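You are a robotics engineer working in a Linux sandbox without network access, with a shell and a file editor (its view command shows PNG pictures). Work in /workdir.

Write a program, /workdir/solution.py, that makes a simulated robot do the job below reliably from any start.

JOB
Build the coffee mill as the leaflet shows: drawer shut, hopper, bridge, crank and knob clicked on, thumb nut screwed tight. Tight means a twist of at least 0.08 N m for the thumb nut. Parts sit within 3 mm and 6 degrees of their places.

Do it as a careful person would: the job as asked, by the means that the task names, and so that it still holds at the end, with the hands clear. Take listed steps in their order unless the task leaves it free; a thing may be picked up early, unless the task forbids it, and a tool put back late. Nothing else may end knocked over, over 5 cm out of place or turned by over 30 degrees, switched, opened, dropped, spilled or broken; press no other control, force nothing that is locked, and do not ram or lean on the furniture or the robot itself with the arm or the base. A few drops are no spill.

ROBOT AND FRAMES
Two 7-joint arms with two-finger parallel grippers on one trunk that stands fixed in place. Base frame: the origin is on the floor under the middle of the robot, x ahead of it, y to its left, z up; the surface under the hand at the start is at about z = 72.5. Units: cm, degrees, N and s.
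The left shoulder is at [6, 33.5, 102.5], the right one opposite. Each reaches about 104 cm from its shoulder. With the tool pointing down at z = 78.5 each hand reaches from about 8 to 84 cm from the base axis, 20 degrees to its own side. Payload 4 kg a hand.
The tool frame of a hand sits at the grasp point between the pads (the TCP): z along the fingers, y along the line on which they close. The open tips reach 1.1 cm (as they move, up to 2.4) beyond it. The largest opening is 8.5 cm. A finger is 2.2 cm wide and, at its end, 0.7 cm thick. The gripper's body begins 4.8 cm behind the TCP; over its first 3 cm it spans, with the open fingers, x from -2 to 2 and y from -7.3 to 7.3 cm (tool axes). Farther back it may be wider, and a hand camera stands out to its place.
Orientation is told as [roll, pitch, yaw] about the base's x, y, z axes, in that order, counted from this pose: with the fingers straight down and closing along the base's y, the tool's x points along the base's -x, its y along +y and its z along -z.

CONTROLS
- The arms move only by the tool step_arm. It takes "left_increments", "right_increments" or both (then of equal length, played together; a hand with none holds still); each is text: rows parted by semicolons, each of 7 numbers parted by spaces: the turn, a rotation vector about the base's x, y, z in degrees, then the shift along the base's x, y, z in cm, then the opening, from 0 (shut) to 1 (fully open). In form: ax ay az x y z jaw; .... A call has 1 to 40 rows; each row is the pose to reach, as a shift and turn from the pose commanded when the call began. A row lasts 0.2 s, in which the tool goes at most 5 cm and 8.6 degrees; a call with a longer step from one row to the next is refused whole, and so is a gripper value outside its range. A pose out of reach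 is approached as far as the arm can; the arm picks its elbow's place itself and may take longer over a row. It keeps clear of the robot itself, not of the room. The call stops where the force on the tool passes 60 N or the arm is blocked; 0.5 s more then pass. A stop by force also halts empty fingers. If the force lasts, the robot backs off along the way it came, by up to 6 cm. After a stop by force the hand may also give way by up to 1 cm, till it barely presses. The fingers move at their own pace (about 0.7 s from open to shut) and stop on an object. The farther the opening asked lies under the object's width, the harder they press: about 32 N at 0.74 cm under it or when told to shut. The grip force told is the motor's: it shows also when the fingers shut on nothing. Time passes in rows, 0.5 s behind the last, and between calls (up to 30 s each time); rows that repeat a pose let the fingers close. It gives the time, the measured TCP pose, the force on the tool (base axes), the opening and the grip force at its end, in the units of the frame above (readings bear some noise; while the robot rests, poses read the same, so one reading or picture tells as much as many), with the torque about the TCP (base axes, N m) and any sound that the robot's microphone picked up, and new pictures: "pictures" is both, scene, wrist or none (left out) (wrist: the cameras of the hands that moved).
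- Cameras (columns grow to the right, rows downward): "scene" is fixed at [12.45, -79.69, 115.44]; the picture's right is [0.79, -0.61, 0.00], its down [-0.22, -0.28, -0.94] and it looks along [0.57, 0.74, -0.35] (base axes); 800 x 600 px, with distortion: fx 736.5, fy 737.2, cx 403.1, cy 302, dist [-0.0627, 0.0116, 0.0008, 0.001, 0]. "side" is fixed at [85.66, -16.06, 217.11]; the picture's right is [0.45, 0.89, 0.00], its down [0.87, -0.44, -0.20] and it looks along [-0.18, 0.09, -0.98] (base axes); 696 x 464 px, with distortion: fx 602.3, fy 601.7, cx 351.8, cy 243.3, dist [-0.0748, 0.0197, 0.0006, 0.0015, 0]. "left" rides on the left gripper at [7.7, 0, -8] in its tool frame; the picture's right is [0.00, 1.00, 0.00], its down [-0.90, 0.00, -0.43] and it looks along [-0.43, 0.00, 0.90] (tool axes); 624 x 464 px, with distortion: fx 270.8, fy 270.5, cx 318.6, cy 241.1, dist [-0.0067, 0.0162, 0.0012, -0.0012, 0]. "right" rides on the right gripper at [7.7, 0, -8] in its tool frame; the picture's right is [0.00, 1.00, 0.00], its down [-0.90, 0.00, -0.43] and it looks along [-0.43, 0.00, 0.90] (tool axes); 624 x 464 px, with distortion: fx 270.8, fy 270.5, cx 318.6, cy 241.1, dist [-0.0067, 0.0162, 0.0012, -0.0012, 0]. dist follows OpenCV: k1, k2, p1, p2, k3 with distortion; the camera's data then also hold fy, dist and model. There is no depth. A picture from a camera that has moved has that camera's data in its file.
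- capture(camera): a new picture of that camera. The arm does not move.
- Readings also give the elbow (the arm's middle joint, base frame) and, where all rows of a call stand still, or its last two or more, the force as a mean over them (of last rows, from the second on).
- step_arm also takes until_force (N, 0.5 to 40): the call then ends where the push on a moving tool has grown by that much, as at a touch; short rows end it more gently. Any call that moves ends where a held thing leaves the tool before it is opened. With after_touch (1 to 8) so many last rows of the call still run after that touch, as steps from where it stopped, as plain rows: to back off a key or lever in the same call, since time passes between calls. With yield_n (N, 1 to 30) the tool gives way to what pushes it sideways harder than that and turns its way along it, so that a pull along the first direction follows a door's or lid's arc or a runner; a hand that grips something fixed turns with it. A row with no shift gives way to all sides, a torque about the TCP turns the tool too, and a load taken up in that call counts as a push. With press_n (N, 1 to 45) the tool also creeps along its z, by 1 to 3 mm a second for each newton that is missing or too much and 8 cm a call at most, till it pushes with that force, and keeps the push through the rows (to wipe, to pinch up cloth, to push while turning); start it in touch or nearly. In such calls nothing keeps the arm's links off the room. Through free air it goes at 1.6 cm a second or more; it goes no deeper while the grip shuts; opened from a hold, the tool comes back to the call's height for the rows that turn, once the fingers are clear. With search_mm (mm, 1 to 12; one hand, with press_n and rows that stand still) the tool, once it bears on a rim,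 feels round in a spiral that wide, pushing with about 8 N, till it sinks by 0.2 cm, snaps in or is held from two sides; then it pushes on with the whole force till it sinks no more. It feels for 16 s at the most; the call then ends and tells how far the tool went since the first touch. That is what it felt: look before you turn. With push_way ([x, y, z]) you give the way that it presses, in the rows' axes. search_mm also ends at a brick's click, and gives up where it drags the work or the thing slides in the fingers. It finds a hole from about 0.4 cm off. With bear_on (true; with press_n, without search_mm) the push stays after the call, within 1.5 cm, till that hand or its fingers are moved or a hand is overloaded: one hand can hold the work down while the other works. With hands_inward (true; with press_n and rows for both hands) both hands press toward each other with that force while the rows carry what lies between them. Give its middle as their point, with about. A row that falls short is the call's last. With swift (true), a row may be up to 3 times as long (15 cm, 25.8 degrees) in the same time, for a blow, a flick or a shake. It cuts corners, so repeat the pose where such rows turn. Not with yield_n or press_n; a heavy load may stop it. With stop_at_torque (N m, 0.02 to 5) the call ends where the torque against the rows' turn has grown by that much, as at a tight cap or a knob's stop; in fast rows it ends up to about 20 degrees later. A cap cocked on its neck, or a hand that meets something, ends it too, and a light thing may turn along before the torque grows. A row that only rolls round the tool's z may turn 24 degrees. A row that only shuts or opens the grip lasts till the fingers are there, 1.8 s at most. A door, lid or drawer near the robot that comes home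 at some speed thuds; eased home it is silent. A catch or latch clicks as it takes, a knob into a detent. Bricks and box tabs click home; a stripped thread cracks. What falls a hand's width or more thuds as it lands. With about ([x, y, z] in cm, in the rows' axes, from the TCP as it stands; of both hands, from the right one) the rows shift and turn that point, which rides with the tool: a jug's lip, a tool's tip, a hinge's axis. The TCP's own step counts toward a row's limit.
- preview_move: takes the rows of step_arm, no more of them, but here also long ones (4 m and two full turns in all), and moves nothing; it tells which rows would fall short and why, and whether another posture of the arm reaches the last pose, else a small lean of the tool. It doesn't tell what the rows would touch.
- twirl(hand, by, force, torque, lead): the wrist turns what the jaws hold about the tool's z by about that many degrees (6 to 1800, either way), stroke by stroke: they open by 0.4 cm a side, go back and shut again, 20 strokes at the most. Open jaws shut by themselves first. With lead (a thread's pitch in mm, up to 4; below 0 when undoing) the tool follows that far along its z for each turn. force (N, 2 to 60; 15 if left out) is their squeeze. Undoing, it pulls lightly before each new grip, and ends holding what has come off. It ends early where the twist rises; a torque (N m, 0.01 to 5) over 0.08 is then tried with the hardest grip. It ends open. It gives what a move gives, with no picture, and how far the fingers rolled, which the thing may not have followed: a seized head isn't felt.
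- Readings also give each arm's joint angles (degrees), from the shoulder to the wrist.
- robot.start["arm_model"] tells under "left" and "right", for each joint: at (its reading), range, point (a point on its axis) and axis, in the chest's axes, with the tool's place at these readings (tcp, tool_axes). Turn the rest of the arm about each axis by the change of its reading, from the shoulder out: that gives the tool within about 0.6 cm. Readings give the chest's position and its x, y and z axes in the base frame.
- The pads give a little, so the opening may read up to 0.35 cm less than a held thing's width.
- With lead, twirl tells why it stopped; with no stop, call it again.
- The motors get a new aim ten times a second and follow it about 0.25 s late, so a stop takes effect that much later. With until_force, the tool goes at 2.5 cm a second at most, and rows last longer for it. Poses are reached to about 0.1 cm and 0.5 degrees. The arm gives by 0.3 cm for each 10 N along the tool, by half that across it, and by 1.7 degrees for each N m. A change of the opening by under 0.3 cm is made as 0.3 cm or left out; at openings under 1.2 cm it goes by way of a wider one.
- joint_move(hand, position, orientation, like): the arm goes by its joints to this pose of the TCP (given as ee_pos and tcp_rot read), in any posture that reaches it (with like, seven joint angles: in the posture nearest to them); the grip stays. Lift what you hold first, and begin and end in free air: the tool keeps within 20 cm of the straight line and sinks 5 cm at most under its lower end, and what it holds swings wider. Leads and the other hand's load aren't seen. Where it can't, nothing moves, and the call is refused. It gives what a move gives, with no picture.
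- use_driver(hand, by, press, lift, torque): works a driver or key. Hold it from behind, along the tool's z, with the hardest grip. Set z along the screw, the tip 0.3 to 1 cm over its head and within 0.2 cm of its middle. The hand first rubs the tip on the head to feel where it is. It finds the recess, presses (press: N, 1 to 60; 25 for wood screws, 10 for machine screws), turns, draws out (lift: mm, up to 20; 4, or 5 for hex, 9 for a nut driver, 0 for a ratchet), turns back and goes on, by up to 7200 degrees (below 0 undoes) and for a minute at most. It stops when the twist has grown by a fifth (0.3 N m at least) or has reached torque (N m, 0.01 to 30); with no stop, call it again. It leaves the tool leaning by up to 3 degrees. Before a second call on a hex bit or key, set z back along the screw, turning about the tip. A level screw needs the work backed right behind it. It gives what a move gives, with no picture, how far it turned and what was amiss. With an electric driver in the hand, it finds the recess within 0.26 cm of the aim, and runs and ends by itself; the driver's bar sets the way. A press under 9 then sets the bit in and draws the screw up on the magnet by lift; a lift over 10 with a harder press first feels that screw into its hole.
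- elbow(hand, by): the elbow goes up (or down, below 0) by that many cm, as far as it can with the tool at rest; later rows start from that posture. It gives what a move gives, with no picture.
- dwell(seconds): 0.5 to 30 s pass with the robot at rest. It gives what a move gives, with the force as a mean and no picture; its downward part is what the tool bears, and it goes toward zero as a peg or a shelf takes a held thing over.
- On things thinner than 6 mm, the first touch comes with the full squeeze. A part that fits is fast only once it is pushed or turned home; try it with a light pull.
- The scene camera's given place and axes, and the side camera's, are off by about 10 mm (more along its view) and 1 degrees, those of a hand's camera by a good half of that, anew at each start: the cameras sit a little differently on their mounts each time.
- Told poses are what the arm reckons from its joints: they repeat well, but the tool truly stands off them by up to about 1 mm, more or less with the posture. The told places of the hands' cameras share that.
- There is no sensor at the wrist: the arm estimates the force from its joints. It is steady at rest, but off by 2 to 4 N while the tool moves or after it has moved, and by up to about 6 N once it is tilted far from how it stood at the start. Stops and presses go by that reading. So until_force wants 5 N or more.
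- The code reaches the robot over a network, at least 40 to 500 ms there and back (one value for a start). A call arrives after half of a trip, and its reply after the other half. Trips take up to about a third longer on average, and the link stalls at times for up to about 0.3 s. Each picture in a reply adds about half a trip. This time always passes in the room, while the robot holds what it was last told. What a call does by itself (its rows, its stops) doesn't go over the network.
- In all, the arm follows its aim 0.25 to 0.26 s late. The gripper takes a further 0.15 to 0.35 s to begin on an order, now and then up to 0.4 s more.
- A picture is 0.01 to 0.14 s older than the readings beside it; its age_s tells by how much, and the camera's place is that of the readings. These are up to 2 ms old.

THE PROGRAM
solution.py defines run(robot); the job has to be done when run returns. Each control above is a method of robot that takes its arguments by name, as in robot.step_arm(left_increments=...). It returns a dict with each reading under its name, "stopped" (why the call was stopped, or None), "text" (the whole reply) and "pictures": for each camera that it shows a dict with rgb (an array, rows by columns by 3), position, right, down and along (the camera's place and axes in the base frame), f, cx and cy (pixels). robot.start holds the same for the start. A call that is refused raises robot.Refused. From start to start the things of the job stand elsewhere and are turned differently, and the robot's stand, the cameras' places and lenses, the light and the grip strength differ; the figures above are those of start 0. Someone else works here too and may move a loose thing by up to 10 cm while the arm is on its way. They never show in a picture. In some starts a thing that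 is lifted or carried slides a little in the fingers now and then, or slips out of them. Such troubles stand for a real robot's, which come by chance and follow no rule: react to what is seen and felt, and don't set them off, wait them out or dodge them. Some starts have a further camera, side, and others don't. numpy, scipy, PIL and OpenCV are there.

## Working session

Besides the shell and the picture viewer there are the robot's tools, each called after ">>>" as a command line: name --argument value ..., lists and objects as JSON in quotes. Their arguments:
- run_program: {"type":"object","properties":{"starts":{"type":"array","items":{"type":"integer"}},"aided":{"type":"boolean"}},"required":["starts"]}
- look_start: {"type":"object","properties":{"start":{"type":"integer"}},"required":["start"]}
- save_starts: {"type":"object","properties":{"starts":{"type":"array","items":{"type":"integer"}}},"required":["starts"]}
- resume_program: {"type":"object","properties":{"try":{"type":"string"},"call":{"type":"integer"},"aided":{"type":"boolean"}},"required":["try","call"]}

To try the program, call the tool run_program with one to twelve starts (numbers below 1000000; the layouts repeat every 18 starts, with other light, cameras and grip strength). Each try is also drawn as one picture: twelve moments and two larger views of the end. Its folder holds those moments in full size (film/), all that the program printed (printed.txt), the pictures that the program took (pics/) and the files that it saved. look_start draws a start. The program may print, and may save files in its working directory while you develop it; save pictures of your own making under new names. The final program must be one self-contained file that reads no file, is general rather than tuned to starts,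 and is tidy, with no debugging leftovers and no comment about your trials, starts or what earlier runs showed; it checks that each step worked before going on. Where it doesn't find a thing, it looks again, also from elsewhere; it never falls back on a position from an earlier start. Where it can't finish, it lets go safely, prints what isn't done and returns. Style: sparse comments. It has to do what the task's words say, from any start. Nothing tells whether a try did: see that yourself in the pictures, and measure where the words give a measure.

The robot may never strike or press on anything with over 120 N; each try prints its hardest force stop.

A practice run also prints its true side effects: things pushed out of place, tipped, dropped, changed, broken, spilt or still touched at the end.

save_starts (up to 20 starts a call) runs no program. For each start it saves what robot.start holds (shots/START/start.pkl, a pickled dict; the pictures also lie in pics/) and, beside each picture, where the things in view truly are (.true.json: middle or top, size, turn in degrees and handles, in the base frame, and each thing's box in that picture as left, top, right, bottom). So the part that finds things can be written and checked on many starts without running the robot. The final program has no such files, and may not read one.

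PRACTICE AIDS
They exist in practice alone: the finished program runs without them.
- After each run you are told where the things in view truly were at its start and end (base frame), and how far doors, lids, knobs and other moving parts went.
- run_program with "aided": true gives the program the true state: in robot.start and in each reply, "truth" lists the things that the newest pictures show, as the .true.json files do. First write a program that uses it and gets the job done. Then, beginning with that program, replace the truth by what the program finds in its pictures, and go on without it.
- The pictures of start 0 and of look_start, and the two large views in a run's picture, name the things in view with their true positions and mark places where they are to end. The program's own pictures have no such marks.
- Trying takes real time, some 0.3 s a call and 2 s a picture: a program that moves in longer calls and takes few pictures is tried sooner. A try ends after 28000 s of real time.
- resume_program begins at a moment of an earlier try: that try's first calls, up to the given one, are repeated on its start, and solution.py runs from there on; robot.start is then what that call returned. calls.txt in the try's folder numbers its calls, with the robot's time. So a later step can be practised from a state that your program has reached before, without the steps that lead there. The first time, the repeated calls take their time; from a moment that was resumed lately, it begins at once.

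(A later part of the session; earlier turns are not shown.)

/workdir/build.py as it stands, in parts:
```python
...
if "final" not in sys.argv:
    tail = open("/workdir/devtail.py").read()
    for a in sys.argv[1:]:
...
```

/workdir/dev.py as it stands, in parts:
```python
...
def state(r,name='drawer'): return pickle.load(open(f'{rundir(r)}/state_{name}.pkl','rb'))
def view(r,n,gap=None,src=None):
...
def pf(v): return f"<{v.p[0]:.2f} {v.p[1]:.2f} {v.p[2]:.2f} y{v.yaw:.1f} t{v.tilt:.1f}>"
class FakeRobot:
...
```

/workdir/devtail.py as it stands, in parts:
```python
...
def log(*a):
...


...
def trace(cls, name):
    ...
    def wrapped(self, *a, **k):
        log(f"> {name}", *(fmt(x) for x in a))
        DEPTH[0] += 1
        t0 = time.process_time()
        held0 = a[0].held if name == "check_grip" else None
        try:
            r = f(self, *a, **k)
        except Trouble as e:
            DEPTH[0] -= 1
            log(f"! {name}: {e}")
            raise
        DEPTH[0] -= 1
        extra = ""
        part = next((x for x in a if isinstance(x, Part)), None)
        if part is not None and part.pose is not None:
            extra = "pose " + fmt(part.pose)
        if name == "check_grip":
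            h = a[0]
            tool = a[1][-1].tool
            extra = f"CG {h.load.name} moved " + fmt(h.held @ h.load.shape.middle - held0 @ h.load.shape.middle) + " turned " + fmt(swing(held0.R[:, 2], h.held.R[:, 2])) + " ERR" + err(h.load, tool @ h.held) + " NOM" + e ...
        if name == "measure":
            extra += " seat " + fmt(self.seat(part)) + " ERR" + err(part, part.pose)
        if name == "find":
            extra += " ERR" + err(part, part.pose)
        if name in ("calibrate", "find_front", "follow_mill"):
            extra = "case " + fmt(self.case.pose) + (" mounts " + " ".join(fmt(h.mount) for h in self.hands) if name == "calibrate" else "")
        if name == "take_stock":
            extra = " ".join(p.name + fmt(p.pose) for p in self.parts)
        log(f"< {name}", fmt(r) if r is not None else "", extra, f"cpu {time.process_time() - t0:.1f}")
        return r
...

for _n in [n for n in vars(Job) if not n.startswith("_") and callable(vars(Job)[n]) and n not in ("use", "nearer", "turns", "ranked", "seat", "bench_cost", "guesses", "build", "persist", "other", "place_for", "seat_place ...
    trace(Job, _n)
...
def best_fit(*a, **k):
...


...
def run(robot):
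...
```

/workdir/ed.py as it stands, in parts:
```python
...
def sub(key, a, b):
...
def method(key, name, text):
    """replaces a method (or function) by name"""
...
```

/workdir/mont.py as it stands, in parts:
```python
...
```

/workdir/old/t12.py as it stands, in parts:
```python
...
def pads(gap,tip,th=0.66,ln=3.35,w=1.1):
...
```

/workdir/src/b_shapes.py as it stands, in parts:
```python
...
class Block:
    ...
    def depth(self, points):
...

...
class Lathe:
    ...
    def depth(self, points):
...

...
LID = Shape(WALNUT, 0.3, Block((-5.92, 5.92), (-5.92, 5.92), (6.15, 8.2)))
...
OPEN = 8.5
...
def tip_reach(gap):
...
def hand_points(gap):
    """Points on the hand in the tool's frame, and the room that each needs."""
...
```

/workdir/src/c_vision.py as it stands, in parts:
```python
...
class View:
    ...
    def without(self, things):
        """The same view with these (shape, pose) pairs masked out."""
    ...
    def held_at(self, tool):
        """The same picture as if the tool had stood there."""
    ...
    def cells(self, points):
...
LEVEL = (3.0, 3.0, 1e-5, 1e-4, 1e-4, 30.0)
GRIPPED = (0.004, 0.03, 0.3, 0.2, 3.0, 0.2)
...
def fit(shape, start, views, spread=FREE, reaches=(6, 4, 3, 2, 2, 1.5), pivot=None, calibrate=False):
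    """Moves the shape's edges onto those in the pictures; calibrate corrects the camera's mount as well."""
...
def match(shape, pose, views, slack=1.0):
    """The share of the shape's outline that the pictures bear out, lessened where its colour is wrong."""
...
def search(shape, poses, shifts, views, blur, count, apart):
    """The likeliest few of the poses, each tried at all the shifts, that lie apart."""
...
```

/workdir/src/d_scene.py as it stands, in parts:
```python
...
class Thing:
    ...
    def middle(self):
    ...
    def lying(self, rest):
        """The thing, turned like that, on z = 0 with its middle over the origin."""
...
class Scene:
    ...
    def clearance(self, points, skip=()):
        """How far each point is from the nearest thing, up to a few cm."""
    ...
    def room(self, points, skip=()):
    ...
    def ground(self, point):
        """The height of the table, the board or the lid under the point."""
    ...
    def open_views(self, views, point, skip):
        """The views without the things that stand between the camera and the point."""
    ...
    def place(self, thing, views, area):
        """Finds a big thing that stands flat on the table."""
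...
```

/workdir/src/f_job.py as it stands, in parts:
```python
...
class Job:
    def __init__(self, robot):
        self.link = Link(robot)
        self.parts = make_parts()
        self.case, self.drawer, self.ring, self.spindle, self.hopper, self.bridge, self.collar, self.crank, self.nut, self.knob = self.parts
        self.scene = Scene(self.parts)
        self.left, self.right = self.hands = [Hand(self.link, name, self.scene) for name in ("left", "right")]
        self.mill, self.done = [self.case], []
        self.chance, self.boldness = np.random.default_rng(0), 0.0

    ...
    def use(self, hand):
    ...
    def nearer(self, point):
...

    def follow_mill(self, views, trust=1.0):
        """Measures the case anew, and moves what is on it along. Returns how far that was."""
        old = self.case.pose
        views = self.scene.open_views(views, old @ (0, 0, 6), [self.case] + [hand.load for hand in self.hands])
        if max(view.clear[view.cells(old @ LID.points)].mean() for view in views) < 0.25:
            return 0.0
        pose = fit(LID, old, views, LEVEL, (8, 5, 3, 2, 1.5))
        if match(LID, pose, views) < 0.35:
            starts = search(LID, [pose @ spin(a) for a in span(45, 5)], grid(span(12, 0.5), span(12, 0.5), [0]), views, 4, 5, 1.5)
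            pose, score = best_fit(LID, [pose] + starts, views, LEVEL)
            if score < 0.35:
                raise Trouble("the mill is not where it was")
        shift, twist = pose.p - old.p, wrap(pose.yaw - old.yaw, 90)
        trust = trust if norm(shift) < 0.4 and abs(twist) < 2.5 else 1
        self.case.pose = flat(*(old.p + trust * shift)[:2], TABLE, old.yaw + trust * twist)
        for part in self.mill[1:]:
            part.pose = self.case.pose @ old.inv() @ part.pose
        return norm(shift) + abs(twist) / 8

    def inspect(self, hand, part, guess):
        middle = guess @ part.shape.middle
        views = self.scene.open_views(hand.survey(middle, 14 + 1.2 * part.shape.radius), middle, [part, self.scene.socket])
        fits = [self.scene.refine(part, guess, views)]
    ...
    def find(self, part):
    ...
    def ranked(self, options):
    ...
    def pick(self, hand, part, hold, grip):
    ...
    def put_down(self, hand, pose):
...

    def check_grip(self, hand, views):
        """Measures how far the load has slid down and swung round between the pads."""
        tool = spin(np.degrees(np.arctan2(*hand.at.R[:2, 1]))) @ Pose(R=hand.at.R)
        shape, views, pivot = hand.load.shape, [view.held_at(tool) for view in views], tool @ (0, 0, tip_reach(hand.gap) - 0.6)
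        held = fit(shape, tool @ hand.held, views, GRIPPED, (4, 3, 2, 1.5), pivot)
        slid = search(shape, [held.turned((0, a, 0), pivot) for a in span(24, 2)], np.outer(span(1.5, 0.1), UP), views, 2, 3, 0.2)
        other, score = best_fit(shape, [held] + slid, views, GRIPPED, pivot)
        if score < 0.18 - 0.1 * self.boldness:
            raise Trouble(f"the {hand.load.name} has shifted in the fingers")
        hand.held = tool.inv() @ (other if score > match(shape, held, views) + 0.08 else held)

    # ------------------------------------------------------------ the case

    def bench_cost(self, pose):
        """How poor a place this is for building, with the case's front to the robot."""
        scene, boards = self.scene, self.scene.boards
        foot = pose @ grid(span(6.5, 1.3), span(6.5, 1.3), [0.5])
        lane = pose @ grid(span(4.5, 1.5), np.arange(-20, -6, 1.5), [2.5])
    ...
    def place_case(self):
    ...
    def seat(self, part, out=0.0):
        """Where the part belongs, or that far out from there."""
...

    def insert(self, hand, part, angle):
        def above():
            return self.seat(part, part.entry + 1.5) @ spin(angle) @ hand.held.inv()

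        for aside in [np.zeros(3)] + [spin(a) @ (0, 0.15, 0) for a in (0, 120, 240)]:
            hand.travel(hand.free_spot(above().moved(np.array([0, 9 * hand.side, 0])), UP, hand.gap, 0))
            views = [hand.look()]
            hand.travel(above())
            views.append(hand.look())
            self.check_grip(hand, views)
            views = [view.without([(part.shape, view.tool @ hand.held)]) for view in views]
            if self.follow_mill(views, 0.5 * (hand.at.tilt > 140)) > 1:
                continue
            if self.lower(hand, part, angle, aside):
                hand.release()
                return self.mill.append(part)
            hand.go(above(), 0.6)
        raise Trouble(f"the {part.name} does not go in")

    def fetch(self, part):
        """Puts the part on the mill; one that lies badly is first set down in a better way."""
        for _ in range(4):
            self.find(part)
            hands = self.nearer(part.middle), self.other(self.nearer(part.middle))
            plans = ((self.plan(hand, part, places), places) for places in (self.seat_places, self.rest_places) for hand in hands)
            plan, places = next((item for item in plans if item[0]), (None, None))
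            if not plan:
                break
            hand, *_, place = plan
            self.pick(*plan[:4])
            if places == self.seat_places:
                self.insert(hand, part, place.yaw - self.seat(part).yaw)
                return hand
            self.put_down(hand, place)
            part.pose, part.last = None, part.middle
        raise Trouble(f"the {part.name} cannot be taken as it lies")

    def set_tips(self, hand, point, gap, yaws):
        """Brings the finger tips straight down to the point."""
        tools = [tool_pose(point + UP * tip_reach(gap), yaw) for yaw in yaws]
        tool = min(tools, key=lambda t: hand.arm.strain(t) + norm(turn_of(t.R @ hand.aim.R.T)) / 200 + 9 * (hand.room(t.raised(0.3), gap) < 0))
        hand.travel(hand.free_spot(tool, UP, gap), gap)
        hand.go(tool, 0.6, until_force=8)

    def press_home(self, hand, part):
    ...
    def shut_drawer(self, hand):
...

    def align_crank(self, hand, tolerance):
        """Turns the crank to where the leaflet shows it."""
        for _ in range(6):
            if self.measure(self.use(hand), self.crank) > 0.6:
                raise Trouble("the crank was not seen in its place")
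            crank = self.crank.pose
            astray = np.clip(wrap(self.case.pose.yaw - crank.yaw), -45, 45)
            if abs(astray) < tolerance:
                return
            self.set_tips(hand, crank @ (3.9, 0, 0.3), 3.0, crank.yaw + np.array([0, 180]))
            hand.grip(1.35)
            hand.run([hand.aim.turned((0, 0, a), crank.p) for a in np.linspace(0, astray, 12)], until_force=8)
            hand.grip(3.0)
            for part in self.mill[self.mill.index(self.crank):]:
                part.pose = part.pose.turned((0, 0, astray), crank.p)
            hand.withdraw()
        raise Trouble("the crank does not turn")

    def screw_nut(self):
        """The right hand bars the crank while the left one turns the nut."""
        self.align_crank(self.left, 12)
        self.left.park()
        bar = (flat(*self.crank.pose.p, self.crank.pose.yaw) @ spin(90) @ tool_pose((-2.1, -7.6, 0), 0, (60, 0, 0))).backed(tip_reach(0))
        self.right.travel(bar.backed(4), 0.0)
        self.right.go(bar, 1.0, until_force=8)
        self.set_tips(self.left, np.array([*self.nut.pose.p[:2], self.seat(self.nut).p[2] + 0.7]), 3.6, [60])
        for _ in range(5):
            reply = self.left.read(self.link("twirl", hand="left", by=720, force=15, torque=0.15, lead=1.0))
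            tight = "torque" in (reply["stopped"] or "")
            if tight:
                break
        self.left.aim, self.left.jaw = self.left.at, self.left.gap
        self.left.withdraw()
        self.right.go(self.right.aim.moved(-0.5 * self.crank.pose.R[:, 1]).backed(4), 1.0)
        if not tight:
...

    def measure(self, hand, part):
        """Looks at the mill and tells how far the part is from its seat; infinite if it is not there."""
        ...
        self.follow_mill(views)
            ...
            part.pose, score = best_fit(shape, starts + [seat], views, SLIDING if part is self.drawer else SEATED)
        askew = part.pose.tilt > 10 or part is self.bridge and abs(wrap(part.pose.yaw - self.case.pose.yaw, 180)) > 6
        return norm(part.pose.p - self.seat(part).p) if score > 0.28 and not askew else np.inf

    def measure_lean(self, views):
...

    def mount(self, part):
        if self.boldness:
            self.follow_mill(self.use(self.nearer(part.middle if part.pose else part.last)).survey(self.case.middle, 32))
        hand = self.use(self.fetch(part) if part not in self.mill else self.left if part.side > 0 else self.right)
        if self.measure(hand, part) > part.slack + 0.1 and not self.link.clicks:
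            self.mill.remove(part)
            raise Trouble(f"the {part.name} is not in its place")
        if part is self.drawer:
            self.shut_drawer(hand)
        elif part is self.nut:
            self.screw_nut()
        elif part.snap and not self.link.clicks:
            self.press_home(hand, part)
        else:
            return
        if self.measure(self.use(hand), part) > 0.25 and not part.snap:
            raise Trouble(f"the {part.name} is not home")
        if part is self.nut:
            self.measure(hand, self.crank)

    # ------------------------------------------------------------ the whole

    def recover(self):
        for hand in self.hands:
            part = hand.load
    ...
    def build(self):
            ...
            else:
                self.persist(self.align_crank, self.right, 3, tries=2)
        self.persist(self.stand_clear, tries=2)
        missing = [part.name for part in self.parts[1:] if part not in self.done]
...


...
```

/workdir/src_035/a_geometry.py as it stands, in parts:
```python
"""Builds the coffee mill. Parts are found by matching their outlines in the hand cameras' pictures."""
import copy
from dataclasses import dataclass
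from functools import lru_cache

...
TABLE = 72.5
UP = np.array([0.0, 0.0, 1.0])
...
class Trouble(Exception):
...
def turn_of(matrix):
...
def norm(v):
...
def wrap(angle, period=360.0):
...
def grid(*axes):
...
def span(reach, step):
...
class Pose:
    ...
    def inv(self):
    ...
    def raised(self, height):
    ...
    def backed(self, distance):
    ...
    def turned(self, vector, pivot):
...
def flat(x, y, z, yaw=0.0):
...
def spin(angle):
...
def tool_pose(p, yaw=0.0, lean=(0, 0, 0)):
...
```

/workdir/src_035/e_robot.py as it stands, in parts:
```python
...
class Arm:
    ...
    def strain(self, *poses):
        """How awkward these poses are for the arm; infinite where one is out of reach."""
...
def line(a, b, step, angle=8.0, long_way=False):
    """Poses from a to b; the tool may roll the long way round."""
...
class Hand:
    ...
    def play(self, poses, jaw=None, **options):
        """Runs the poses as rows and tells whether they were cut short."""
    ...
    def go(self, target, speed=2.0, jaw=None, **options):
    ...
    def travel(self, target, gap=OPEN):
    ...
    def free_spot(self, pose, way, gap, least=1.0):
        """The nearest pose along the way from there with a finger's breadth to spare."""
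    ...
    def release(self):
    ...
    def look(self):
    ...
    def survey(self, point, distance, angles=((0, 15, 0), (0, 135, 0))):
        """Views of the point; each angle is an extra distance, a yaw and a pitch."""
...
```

```bash
cd /workdir; python - <<'EOF'
from ed import *
method('f','follow_mill','''
    def follow_mill(self, views, trust=1.0):
        """Measures the case anew, and moves what is on it along. Returns how far that was."""
        old = self.case.pose
        views = self.scene.open_views(views, old @ (0, 0, 6), [self.case] + [hand.load for hand in self.hands])
        if max(view.clear[view.cells(old @ LID.points)].mean() for view in views) < 0.25:
            return 0.0
        pose = fit(LID, old, views, LEVEL, (8, 5, 3, 2, 1.5))
        score = match(LID, pose, views)
        for turns, reach, step, blur in ((span(6, 2), 2, 0.2, 2), (span(45, 5), 12, 0.5, 4)):
            if blur == 2 or score < 0.45:
                starts = search(LID, [old @ spin(a) for a in turns], grid(span(reach, step), span(reach, step), [0]), views, blur, blur, reach / 8)
                pose, score = max((pose, score + 0.05), best_fit(LID, starts + [pose], views, LEVEL), key=lambda found: found[1])
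        if score < 0.4:
            raise Trouble("the mill is not where it was")
        shift, twist = pose.p - old.p, wrap(pose.yaw - old.yaw, 90)
        trust = trust if norm(shift) < 0.4 and abs(twist) < 2.5 else 1
        self.case.pose = flat(*(old.p + trust * shift)[:2], TABLE, old.yaw + trust * twist)
        for part in self.mill[1:]:
            part.pose = self.case.pose @ old.inv() @ part.pose
        return norm(shift) + abs(twist) / 8
''')
method('f','check_grip','''
    def check_grip(self, hand, views):
        """Measures whether the load has slid down or swung round between the pads. Returns about how far."""
        tool = spin(np.degrees(np.arctan2(*hand.at.R[:2, 1]))) @ Pose(R=hand.at.R)
        shape, views, pivot = hand.load.shape, [view.held_at(tool) for view in views], tool @ (0, 0, tip_reach(hand.gap) - 0.6)
        old = tool @ hand.held
        held = fit(shape, old, views, GRIPPED, (4, 3, 2, 1.5), pivot)
        slid = search(shape, [held.turned((0, a, 0), pivot) for a in span(24, 2)], np.outer(span(1.5, 0.1), UP), views, 2, 3, 0.2)
        other, score = best_fit(shape, [held] + slid, views, GRIPPED, pivot)
        if score < 0.18 - 0.1 * self.boldness:
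            raise Trouble(f"the {hand.load.name} has shifted in the fingers")
        held = other if score > match(shape, held, views) + 0.08 else held
        change = max(norm(held @ old.inv() @ pivot - pivot), norm(turn_of(held.R @ old.R.T)) / 7)
        if change > 0.28:
            hand.held = tool.inv() @ held
        return change
''')
method('f','lower','''
    def slide_in(self, hand, part, tool):
        """Slides the held drawer half way in, just above the case's floor."""
        hand.go(tool(part.entry + 0.4).raised(0.13), 0.6)
        hand.go(tool(4.5).raised(0.13), 0.4, until_force=7)
        return norm(hand.at.p - tool(4.5).p) < 1.0

    def lower(self, hand, part, tool):
        """Brings the held part down to its seat, feeling for the way where it catches."""
        def out_now():
            return hand.at.p[2] - tool(0).p[2]

        end, enough = hand.hold.drop - 0.15, hand.hold.drop + part.slack + 0.3 * (part in (self.ring, self.spindle))
        hand.go(tool(part.entry + 0.4), 0.6)
        for _ in range(3):
            rows = [hand.aim]
            for out in [1.8, 0.9, end] if part is self.bridge else [end]:
                if end <= out < out_now():
                    rows += line(rows[-1], tool(out), 0.2)
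            hand.run(rows, until_force=7)
            before = out_now()
            if before < enough or part is self.knob:
                break
            hand.play([hand.aim] * 3, press_n=9, search_mm=4, push_way=[0, 0, -1])
            if not enough < out_now() < before - 0.15:
                break
        return out_now() < enough
''')
method('f','insert','''
    def insert(self, hand, part, angle):
        def tool(out):
            return self.seat(part, out).moved(asides[0]) @ spin(angle) @ hand.held.inv()

        asides, above = [np.zeros(3)] * 2 + [spin(a) @ (0, 0.15, 0) for a in (0, 120, 240)], part.entry + 1.5
        for _ in range(6):
            hand.travel(hand.free_spot(tool(above).moved(np.array([0, 10 * hand.side, 0])), UP, hand.gap, 0))
            views = [hand.look()]
            hand.travel(tool(above))
            views.append(hand.look())
            slid = self.check_grip(hand, views)
            moved = self.follow_mill([view.without([(part.shape, view.tool @ hand.held)]) for view in views], 0.5 * (hand.at.tilt > 140))
            if max(slid, moved) > 0.8:
                continue
            if (self.slide_in if part is self.drawer else self.lower)(hand, part, tool):
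                hand.release()
                return self.mill.append(part)
            hand.go(tool(above), 0.6)
            asides = asides[1:] + asides[:1]
        raise Trouble(f"the {part.name} does not go in")
''')
method('f','fetch','''
    def fetch(self, part):
        """Puts the part on the mill; one that lies badly is first set down in a better way, or pushed."""
        for _ in range(6):
            self.find(part)
            hands = [self.nearer(part.middle)]
            if not part.snap and self.astray(part) < part.slack:
                self.mill.append(part)
                return hands[0]
            hands += [self.other(hands[0])] * int(abs(part.middle[1] - self.case.pose.p[1]) < 15)
            plans = ((self.plan(hand, part, places), places) for places in (self.seat_places, self.rest_places) for hand in hands)
            plan, places = next((item for item in plans if item[0]), (None, None))
            if plan:
                hand, *_, place = plan
                self.pick(*plan[:4])
                if places == self.seat_places:
                    self.insert(hand, part, place.yaw - self.seat(part).yaw)
                    return hand
                self.put_down(hand, place)
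            else:
                self.nudge(hands[0], part)
            part.pose, part.last = None, part.middle
        raise Trouble(f"the {part.name} cannot be taken as it lies")
''')
sub('f','''    def check_grip(self, hand, views):''','''    def pushes(self, part):
        """Costs, points within the part and directions of pushes that give it more room."""
        scene, points = self.scene, part.pose @ part.shape.points[::4]
        under = [part] + scene.boards * int(points[:, 2].min() > TABLE + 0.6)
        for angle in range(0, 360, 30):
            way = spin(angle) @ (1, 0, 0)
            now, *later = (scene.clearance(points + d * way, under) for d in range(4))
            if np.min(later) > min(now.min(), 0) - 0.1:
                cost = 0.4 * min(norm(part.middle + 3 * way - board.middle) for board in scene.boards) - 3 * np.log(later[-1].clip(0) + 0.3).mean()
                for point in part.pose @ part.shape.inside:
                    yield cost + 0.3 * point[2] + 0.3 * abs(np.cross(way, point - part.middle)[2]), point, angle

    def plan_push(self, hand, part):
        """Where the shut finger tips begin and end the best push, or None."""
        for _, point, angle in self.ranked(self.pushes(part)):
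            way = spin(angle) @ (1, 0, 0)
            for lean, yaw in itertools.product([(0, 0, 0)] + [spin(angle + a) @ (25, 0, 0) for a in range(0, 360, 90)], (90, 270, 0, 180)):
                touch = tool_pose(point - 0.25 * UP, angle + yaw, lean).backed(tip_reach(0))
                if hand.room(touch, 0, [part]) > 0.1:
                    first = next(tool for tool in (touch.moved(-d * way) for d in np.arange(1, 30, 0.5)) if self.scene.touching(part, tool) < -0.5)
                    way_in = [first.backed(d) for d in (6, 4, 2, 0)] + [first.moved(d * way) for d in (1, 2, 3, 4)]
                    if all(hand.room(tool, 0, [part]) > 0.1 for tool in way_in) and hand.arm.strain(way_in[0], way_in[-1]) < 2.6:
                        return first, way_in[-1]
        return None

    def nudge(self, hand, part):
        push = self.plan_push(hand, part)
        if not push:
            raise Trouble(f"the {part.name} cannot be reached")
        self.use(hand).travel(push[0].backed(6), 0.0)
        if not hand.go(push[0], 0.7, until_force=8):
            hand.go(push[1], 0.4, until_force=8)
            hand.go(hand.aim.moved(0.15 * (push[0].p - push[1].p)))
        hand.go(hand.aim.backed(6))

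    def check_grip(self, hand, views):''')
sub('f','''next(tool for tool in (touch.moved(-d * way) for d in np.arange(1, 30, 0.5)) if self.scene.touching(part, tool) < -0.5)''',
'''next(tool for d in np.arange(1, 30, 0.5) if part.shape.depth(part.pose.inv() @ (tool := touch.moved(-d * way)) @ tips).max() < -0.5)''')
sub('f','''        for _, point, angle in self.ranked(self.pushes(part)):
''','''        tips = hand_points(0)[0]
        for _, point, angle in self.ranked(self.pushes(part)):
''')
sub('a','import copy\n','import copy\nimport itertools\n')
sub('f','''        askew = part.pose.tilt > 10 or part is self.bridge and abs(wrap(part.pose.yaw - self.case.pose.yaw, 180)) > 6
        return norm(part.pose.p - self.seat(part).p) if score > 0.28 and not askew else np.inf
''','''        return self.astray(part) if score > 0.28 else np.inf
''')
sub('f','''    def slide_in(self''','''    def astray(self, part):
        """How far the part is from its seat; infinite where it is askew."""
        twist = abs(wrap(part.pose.yaw - self.case.pose.yaw, part.period)) if part in (self.drawer, self.bridge) else 0
        return norm(part.pose.p - self.seat(part).p) if part.pose.tilt < 10 and twist < 6 else np.inf

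    def slide_in(self''')
sub('f','''    def align_crank(self, hand, tolerance):
        """Turns the crank to where the leaflet shows it."""
''','''    def turn_crank(self, hand, heading, tolerance):
''')
sub('f','''            astray = np.clip(wrap(self.case.pose.yaw - crank.yaw), -45, 45)
            if abs(astray) < tolerance:''','''            angle = np.clip(wrap(heading - crank.yaw), -45, 45)
            if abs(angle) < tolerance:''')
sub('f','np.linspace(0, astray, 12)','np.linspace(0, angle, 12)')
sub('f','turned((0, 0, astray), crank.p)','turned((0, 0, angle), crank.p)')
sub('f','self.align_crank(self.left, 12)','self.turn_crank(self.left, -90, 15)')
method('f','mount','''
    def mount(self, part):
        if self.shaken:
            self.follow_mill(self.use(self.turns()[0]).survey(self.case.middle, 32))
            if self.mill == [self.case]:
                self.place_case()
        hand = self.use(self.fetch(part) if part not in self.mill else self.left if part.side > 0 else self.right)
        out = self.measure(hand, part)
        if out > part.slack + 0.1 and not (part.snap and self.link.clicks):
            self.mill.remove(part)
            raise Trouble(f"the {part.name} is not in its place")
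        if part is self.drawer and out > 0.2:
            self.shut_drawer(hand)
        elif part is self.nut:
            self.screw_nut()
        elif part.snap and not self.link.clicks:
            self.press_home(hand, part)
        else:
            return
        if self.measure(self.use(hand), part) > 0.25 and not part.snap:
            raise Trouble(f"the {part.name} is not home")
        if part is self.nut:
            self.measure(hand, self.crank)
''')
method('f','persist','''
    def persist(self, step, *args, tries=12):
        """Repeats the step until it works, choosing more freely after each failure that was not a slip."""
        self.boldness, self.shaken = 0.0, False
        for _ in range(tries):
            try:
                self.recover()
                step(*args)
                return True
            except Trouble as trouble:
                print(f"Trouble: {trouble}.")
                self.boldness, self.shaken = min(2.5, self.boldness + 0.4 * (not isinstance(trouble, Slip))), True
        return False
''')
sub('f','''self.chance, self.boldness = np.random.default_rng(0), 0.0''','''self.chance, self.boldness, self.shaken = np.random.default_rng(0), 0.0, False''')
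sub('f','''                self.persist(self.align_crank, self.right, 3, tries=2)
''','''                self.persist(self.turn_crank, self.right, self.case.pose.yaw, 3, tries=2)
''')
sub('devtail.py','"place_for", ','"place_for", "pushes", "astray", ')
EOF
cat > mc.py <<'EOF'
# Monte Carlo of the planner on random resting poses
from dev import *
import collections
rng=np.random.default_rng(int(sys.argv[2]) if len(sys.argv)>2 else 0)
def load(r,name):
    s=state(r,name); job=Job(FakeRobot(s['start']))
    things=job.scene.things if len(s['poses'])==len(job.scene.things) else job.scene.boards+[job.scene.socket]+job.parts
    for t,p in zip(things,s['poses']): t.pose=p and Pose(*p)
    job.mill=[p for p in job.parts if p.name in s['mill']]
    return job
def sample(job,part):
    sc=job.scene; a=part.middle; b=job.case.pose.p
    for _ in range(500):
        p=a+(b-a)*rng.random()+rng.normal(0,4,3)
        rest=part.rests[rng.integers(len(part.rests))]
        pose=flat(*p[:2],sc.ground((*p[:2],73)),rng.uniform(0,360))@part.lying(rest)
        pts=pose@part.shape.points[::3]
        if sc.room(pts,[part]).min()>-0.03 and (pose.p[2]<73.2 or True): return pose,rest
if __name__=='__main__':
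    for name in sys.argv[1].split(','):
        C=collections.Counter(); t0=time.time()
        for r in ('35:56','35:57','35:58','35:59'):
            for k in range(8):
                try: job=load(r,name)
                except FileNotFoundError: continue
                part=getattr(job,name); pose,rest=sample(job,part); part.pose=pose
                h=job.nearer(part.middle); hands=[h]+[job.other(h)]*int(abs(part.middle[1]-job.case.pose.p[1])<15)
                res=next((n for n,pl in (('seat',job.seat_places),('rest',job.rest_places)) for hh in hands if job.plan(hh,part,pl)),None)
                if not res: res='push' if job.plan_push(h,part) else 'NONE'
                if res=='NONE': print('   none',r,pf(pose),job.case.pose.inv()@part.middle)
                C[(tuple(rest),res)]+=1
        print(name,sorted(C.items()),round(time.time()-t0))
EOF
(OMP_NUM_THREADS=1 python mc.py ring,spindle,hopper,drawer > mc1.txt 2>&1 &  OMP_NUM_THREADS=1 python mc.py bridge,collar,crank,nut,knob > mc2.txt 2>&1; wait); cat mc1.txt mc2.txt
```

```text
Still running in the background as job /tmp/bash_jobs.1000/ed392fd9c87a (pid 7027).
```

```bash
cd /workdir; cat mc1.txt mc2.txt; ps aux | grep mc.py | head
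```

```text
bridge [(((0, 0, 0), 'push'), 1), (((0, 0, 0), 'seat'), 12), (((90, 0, 0), 'rest'), 3), (((90, 0, 0), 'seat'), 4), (((180, 0, 0), 'push'), 1), (((180, 0, 0), 'rest'), 11)] 59
collar [(((0, 0, 0), 'seat'), 12), (((0, 90, 0), 'seat'), 20)] 27
crank [(((-90, 0, 0), 'push'), 1), (((-90, 0, 0), 'rest'), 4), (((-90, 0, 0), 'seat'), 2), (((0, 0, 0), 'push'), 2), (((0, 0, 0), 'seat'), 5), (((90, 0, 0), 'rest'), 7), (((180, 0, 0), 'push'), 1), (((180, 0, 0), 'rest'), 10)] 129
nut [(((0, 0, 0), 'seat'), 6), (((0, 90, 0), 'seat'), 8), (((0, 140, 0), 'rest'), 4), (((0, 140, 0), 'seat'), 6)] 85
knob [(((0, 0, 0), 'seat'), 8), (((0, 78, 0), 'push'), 1), (((0, 78, 0), 'seat'), 7)] 16
agent     7165  0.0  0.0   4320  2656 ?        S    16:56   0:00 grep mc.py
```

```bash
cd /workdir; kill -- -$(cat /tmp/bash_jobs.1000/ed392fd9c87a/pid); cat mc1.txt; sed -i "s/^                C\[(tuple(rest),res)\]+=1/                C[(tuple(rest),res)]+=1\n                if time.time()-t1>15: print('   slow',name,r,rest,res,round(time.time()-t1),job.case.pose.inv()@part.middle,flush=True)/; s/^                part=getattr(job,name); pose/                t1=time.time(); part=getattr(job,name); pose/; s/round(time.time()-t0))$/round(time.time()-t0),flush=True)/" mc.py; (OMP_NUM_THREADS=1 timeout 200 python mc.py ring > mc1.txt 2>&1 &  OMP_NUM_THREADS=1 timeout 200 python mc.py spindle,hopper > mc2.txt 2>&1; wait); cat mc1.txt mc2.txt
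```

```text
   slow ring 35:56 (180, 0, 0) rest 24 [-12.41   1.75   1.5 ]
   slow ring 35:56 (180, 0, 0) rest 23 [-12.2   -0.58   1.5 ]
   slow ring 35:56 (180, 0, 0) rest 35 [-30.91  -8.36   2.3 ]
   slow ring 35:56 (180, 0, 0) rest 33 [-35.67  -2.68   2.3 ]
   slow ring 35:57 (180, 0, 0) rest 24 [-16.07  -3.99   2.3 ]
   slow spindle 35:59 (0, 96, 0) push 16 [-2.95  7.95  0.86]
spindle [(((0, 0, 0), 'seat'), 20), (((0, 96, 0), 'push'), 4), (((0, 96, 0), 'seat'), 8)] 43
   slow hopper 35:56 (180, 0, 0) rest 20 [17.47 15.91  2.8 ]
   slow hopper 35:56 (180, 0, 0) rest 35 [14.54  5.83  2.8 ]
   slow hopper 35:57 (180, 0, 0) rest 28 [17.43  2.41  2.8 ]
```

```bash
cd /workdir; python - <<'EOF'
from ed import *
method('f','place_for','''
    def place_for(self, hand, part, hold, grip, places):
        """The easiest of the places for that grip, with its cost. A place is a cost and the part's poses on the way there."""
        best = np.inf, None
        for cost, poses in self.ranked(places):
            tools, gaps = [pose @ grip for pose in poses], (hold.width, min(OPEN, hold.width + 1.2))
            if cost < best[0] - 0.5 and tools[0].tilt > 80 and all(hand.room(tool, gap, [part]) > 0 for tool in tools for gap in gaps):
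                cost += hand.arm.strain(*tools) + self.boldness * self.chance.random()
                best = min(best, (cost, poses[0]), key=lambda option: option[0])
        return best
''')
EOF
python build.py
```

```text
1655 lines
```

>>> run_program --starts '[75,76,77,90]' --aided true

```text
start 75: the program ran to its end; ended at 1148 s after 536 calls; force stops 0; side effects: none; picture: runs/037_start75/film.png
truly, at the start (base frame, cm): coffee mill case middle [53.4, -11.1, 76.6], turned -176.0 degrees; grounds drawer middle [53.8, 7.0, 75.5], turned 169.0 degrees; burr ring middle [67.8, 13.4, 74.8], turned -105.0 degrees; burr spindle middle [64.2, 5.1, 79.1], turned -90.0 degrees; notched collar middle [67.5, -37.6, 73.7], turned -142.0 degrees; bean hopper middle [50.4, -45.3, 75.3], turned -19.0 degrees; bearing bridge middle [71.8, 26.5, 73.5], turned 175.0 degrees; mill crank middle [71.6, -29.1, 73.6], turned -83.0 degrees; thumb nut middle [44.1, -36.4, 74.2], turned -29.0 degrees; crank knob middle [60.9, -23.7, 74.0], turned 48.0 degrees; cream prep board middle [54.3, 10.7, 73.4], turned -90.0 degrees; green prep board middle [56.4, -36.5, 72.9], turned -81.0 degrees; yellow beaker middle [68.5, -60.0, 76.9], turned -90.0 degrees
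truly, at the end (base frame, cm): coffee mill case middle [55.9, -11.6, 76.6], turned -89.0 degrees; grounds drawer middle [53.2, -11.7, 75.9], turned -89.0 degrees; burr ring middle [55.6, -11.6, 80.2], turned -71.0 degrees; burr spindle middle [55.6, -11.6, 83.5], turned -43.0 degrees; notched collar middle [55.6, -11.6, 86.5], turned -63.0 degrees; bean hopper middle [55.6, -11.6, 82.7], turned -85.0 degrees; bearing bridge middle [55.6, -11.6, 85.1], turned 91.0 degrees; mill crank middle [55.6, -15.5, 88.0], turned -90.0 degrees; thumb nut middle [55.6, -11.7, 89.1], turned -100.0 degrees; crank knob middle [55.6, -19.5, 89.6], turned 20.0 degrees; green prep board middle [56.4, -36.5, 72.9], turned -81.0 degrees
Trouble: the case is not where it was seen.
Trouble: the knob is not in its place.
The coffee mill is built.
calls 536 t 1148.3 cpu 134

start 76: the program ran to its end; ended at 1102 s after 502 calls; force stops 0; side effects: none; picture: runs/037_start76/film.png
truly, at the start (base frame, cm): coffee mill case middle [55.7, -8.6, 76.6], turned -97.0 degrees; grounds drawer middle [38.1, 6.3, 75.5], turned 98.0 degrees; burr ring middle [42.8, 22.7, 74.8], turned 5.0 degrees; burr spindle middle [63.3, 9.6, 79.1], turned -86.0 degrees; notched collar middle [54.2, -27.0, 73.7], turned -156.0 degrees; bean hopper middle [43.1, -46.2, 75.1], turned 4.0 degrees; bearing bridge middle [60.1, 24.2, 74.0], turned 148.0 degrees; mill crank middle [62.1, -41.9, 74.1], turned -27.0 degrees; thumb nut middle [39.8, -25.0, 74.2], turned -36.0 degrees; crank knob middle [33.1, -21.0, 73.7], turned 110.0 degrees; green prep board middle [46.2, -34.2, 72.9], turned -88.0 degrees; cream prep board middle [52.9, 14.3, 73.4], turned -86.0 degrees
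truly, at the end (base frame, cm): coffee mill case middle [51.5, -10.7, 76.6], turned -92.0 degrees; grounds drawer middle [48.8, -10.7, 75.9], turned -92.0 degrees; burr ring middle [51.2, -10.7, 80.2], turned 22.0 degrees; burr spindle middle [51.2, -10.7, 83.5], turned -34.0 degrees; notched collar middle [51.2, -10.7, 86.5], turned 99.0 degrees; bean hopper middle [51.2, -10.7, 82.7], turned -73.0 degrees; bearing bridge middle [51.2, -10.7, 85.1], turned 89.0 degrees; mill crank middle [51.1, -14.6, 88.0], turned -93.0 degrees; thumb nut middle [51.2, -10.8, 89.1], turned -114.0 degrees; crank knob middle [50.9, -18.6, 89.6], turned 39.0 degrees; green prep board middle [46.2, -34.2, 72.9], turned -88.0 degrees; yellow beaker middle [58.5, -60.0, 76.9], turned -90.0 degrees
Trouble: the drawer slipped out of the fingers.
Trouble: the ring slipped out of the fingers.
Trouble: the hopper slipped out of the fingers.
The coffee mill is built.
calls 502 t 1101.5 cpu 108

start 77: the program ran to its end; ended at 991 s after 482 calls; force stops 0; side effects: none; picture: runs/037_start77/film.png
truly, at the start (base frame, cm): coffee mill case middle [56.8, 5.4, 76.6], turned 89.0 degrees; grounds drawer middle [40.0, 29.8, 75.5], turned -69.0 degrees; burr ring middle [55.9, 32.2, 74.8], turned -162.0 degrees; burr spindle middle [63.8, 27.8, 79.1], turned -93.0 degrees; notched collar middle [54.5, -28.6, 73.7], turned 159.0 degrees; bean hopper middle [60.0, -10.4, 75.2], turned -168.0 degrees; bearing bridge middle [63.3, 20.3, 73.5], turned -179.0 degrees; mill crank middle [43.1, -9.4, 74.1], turned 140.0 degrees; thumb nut middle [63.7, -32.3, 74.2], turned 175.0 degrees; crank knob middle [41.4, -29.1, 74.5], turned -138.0 degrees; green prep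 board middle [51.2, -21.9, 72.9], turned -92.0 degrees; cream prep board middle [54.0, 33.8, 73.4], turned -93.0 degrees; yellow beaker middle [63.5, -45.0, 76.9], turned -90.0 degrees; green beaker middle [73.0, -40.5, 76.9], turned -90.0 degrees
truly, at the end (base frame, cm): coffee mill case middle [53.3, 5.7, 76.6], turned -89.0 degrees; grounds drawer middle [50.6, 5.7, 75.9], turned -89.0 degrees; burr ring middle [53.0, 5.7, 80.2], turned -160.0 degrees; burr spindle middle [53.0, 5.7, 83.5], turned -98.0 degrees; notched collar middle [53.0, 5.7, 86.5], turned 124.0 degrees; bean hopper middle [53.0, 5.7, 82.7], turned 131.0 degrees; bearing bridge middle [53.0, 5.7, 85.1], turned -89.0 degrees; mill crank middle [52.9, 1.8, 88.0], turned -92.0 degrees; thumb nut middle [53.0, 5.6, 89.1], turned 131.0 degrees; crank knob middle [52.7, -2.2, 89.6], turned -45.0 degrees; cream prep board middle [54.0, 33.8, 73.4], turned -93.0 degrees; yellow beaker middle [63.5, -45.0, 76.9], turned -90.0 degrees; green prep board middle [51.2, -21.9, 72.9], turned -92.0 degrees; yellow beaker lid middle [62.5, -55.5, 73.5], turned -90.0 degrees
Trouble: the knob does not go in.
The coffee mill is built.
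calls 482 t 991.0 cpu 94

start 90: the program ran to its end; ended at 980 s after 452 calls; force stops 0; side effects: none; picture: runs/037_start90/film.png
truly, at the start (base frame, cm): coffee mill case middle [58.5, -5.7, 76.6], turned 171.0 degrees; grounds drawer middle [53.7, 24.0, 75.5], turned -74.0 degrees; burr ring middle [70.0, 35.1, 74.5], turned -121.0 degrees; burr spindle middle [72.8, 17.2, 79.1], turned -91.0 degrees; notched collar middle [78.0, -41.5, 72.9], turned -75.0 degrees; bean hopper middle [75.0, -22.3, 75.3], turned -28.0 degrees; bearing bridge middle [72.8, 26.4, 74.3], turned -20.0 degrees; mill crank middle [51.0, -31.3, 74.4], turned 162.0 degrees; thumb nut middle [52.5, -40.1, 73.8], turned -23.0 degrees; crank knob middle [79.8, -34.6, 73.7], turned 26.0 degrees; cream prep board middle [62.9, 22.9, 73.4], turned -91.0 degrees; green prep board middle [61.5, -29.9, 72.9], turned -104.0 degrees
truly, at the end (base frame, cm): coffee mill case middle [62.9, -0.6, 76.6], turned -90.0 degrees; grounds drawer middle [60.2, -0.7, 75.9], turned -90.0 degrees; burr ring middle [62.6, -0.6, 80.2], turned -123.0 degrees; burr spindle middle [62.6, -0.6, 83.5], turned -53.0 degrees; notched collar middle [62.6, -0.6, 86.5], turned -49.0 degrees; bean hopper middle [62.6, -0.6, 82.7], turned 26.0 degrees; bearing bridge middle [62.6, -0.6, 85.1], turned -89.0 degrees; mill crank middle [62.6, -4.5, 88.0], turned -90.0 degrees; thumb nut middle [62.6, -0.7, 89.1], turned -2.0 degrees; crank knob middle [62.6, -8.5, 89.6], turned 74.0 degrees; green prep board middle [61.5, -29.9, 72.9], turned -104.0 degrees
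Trouble: the knob does not go in.
The coffee mill is built.
calls 452 t 980.3 cpu 87
```

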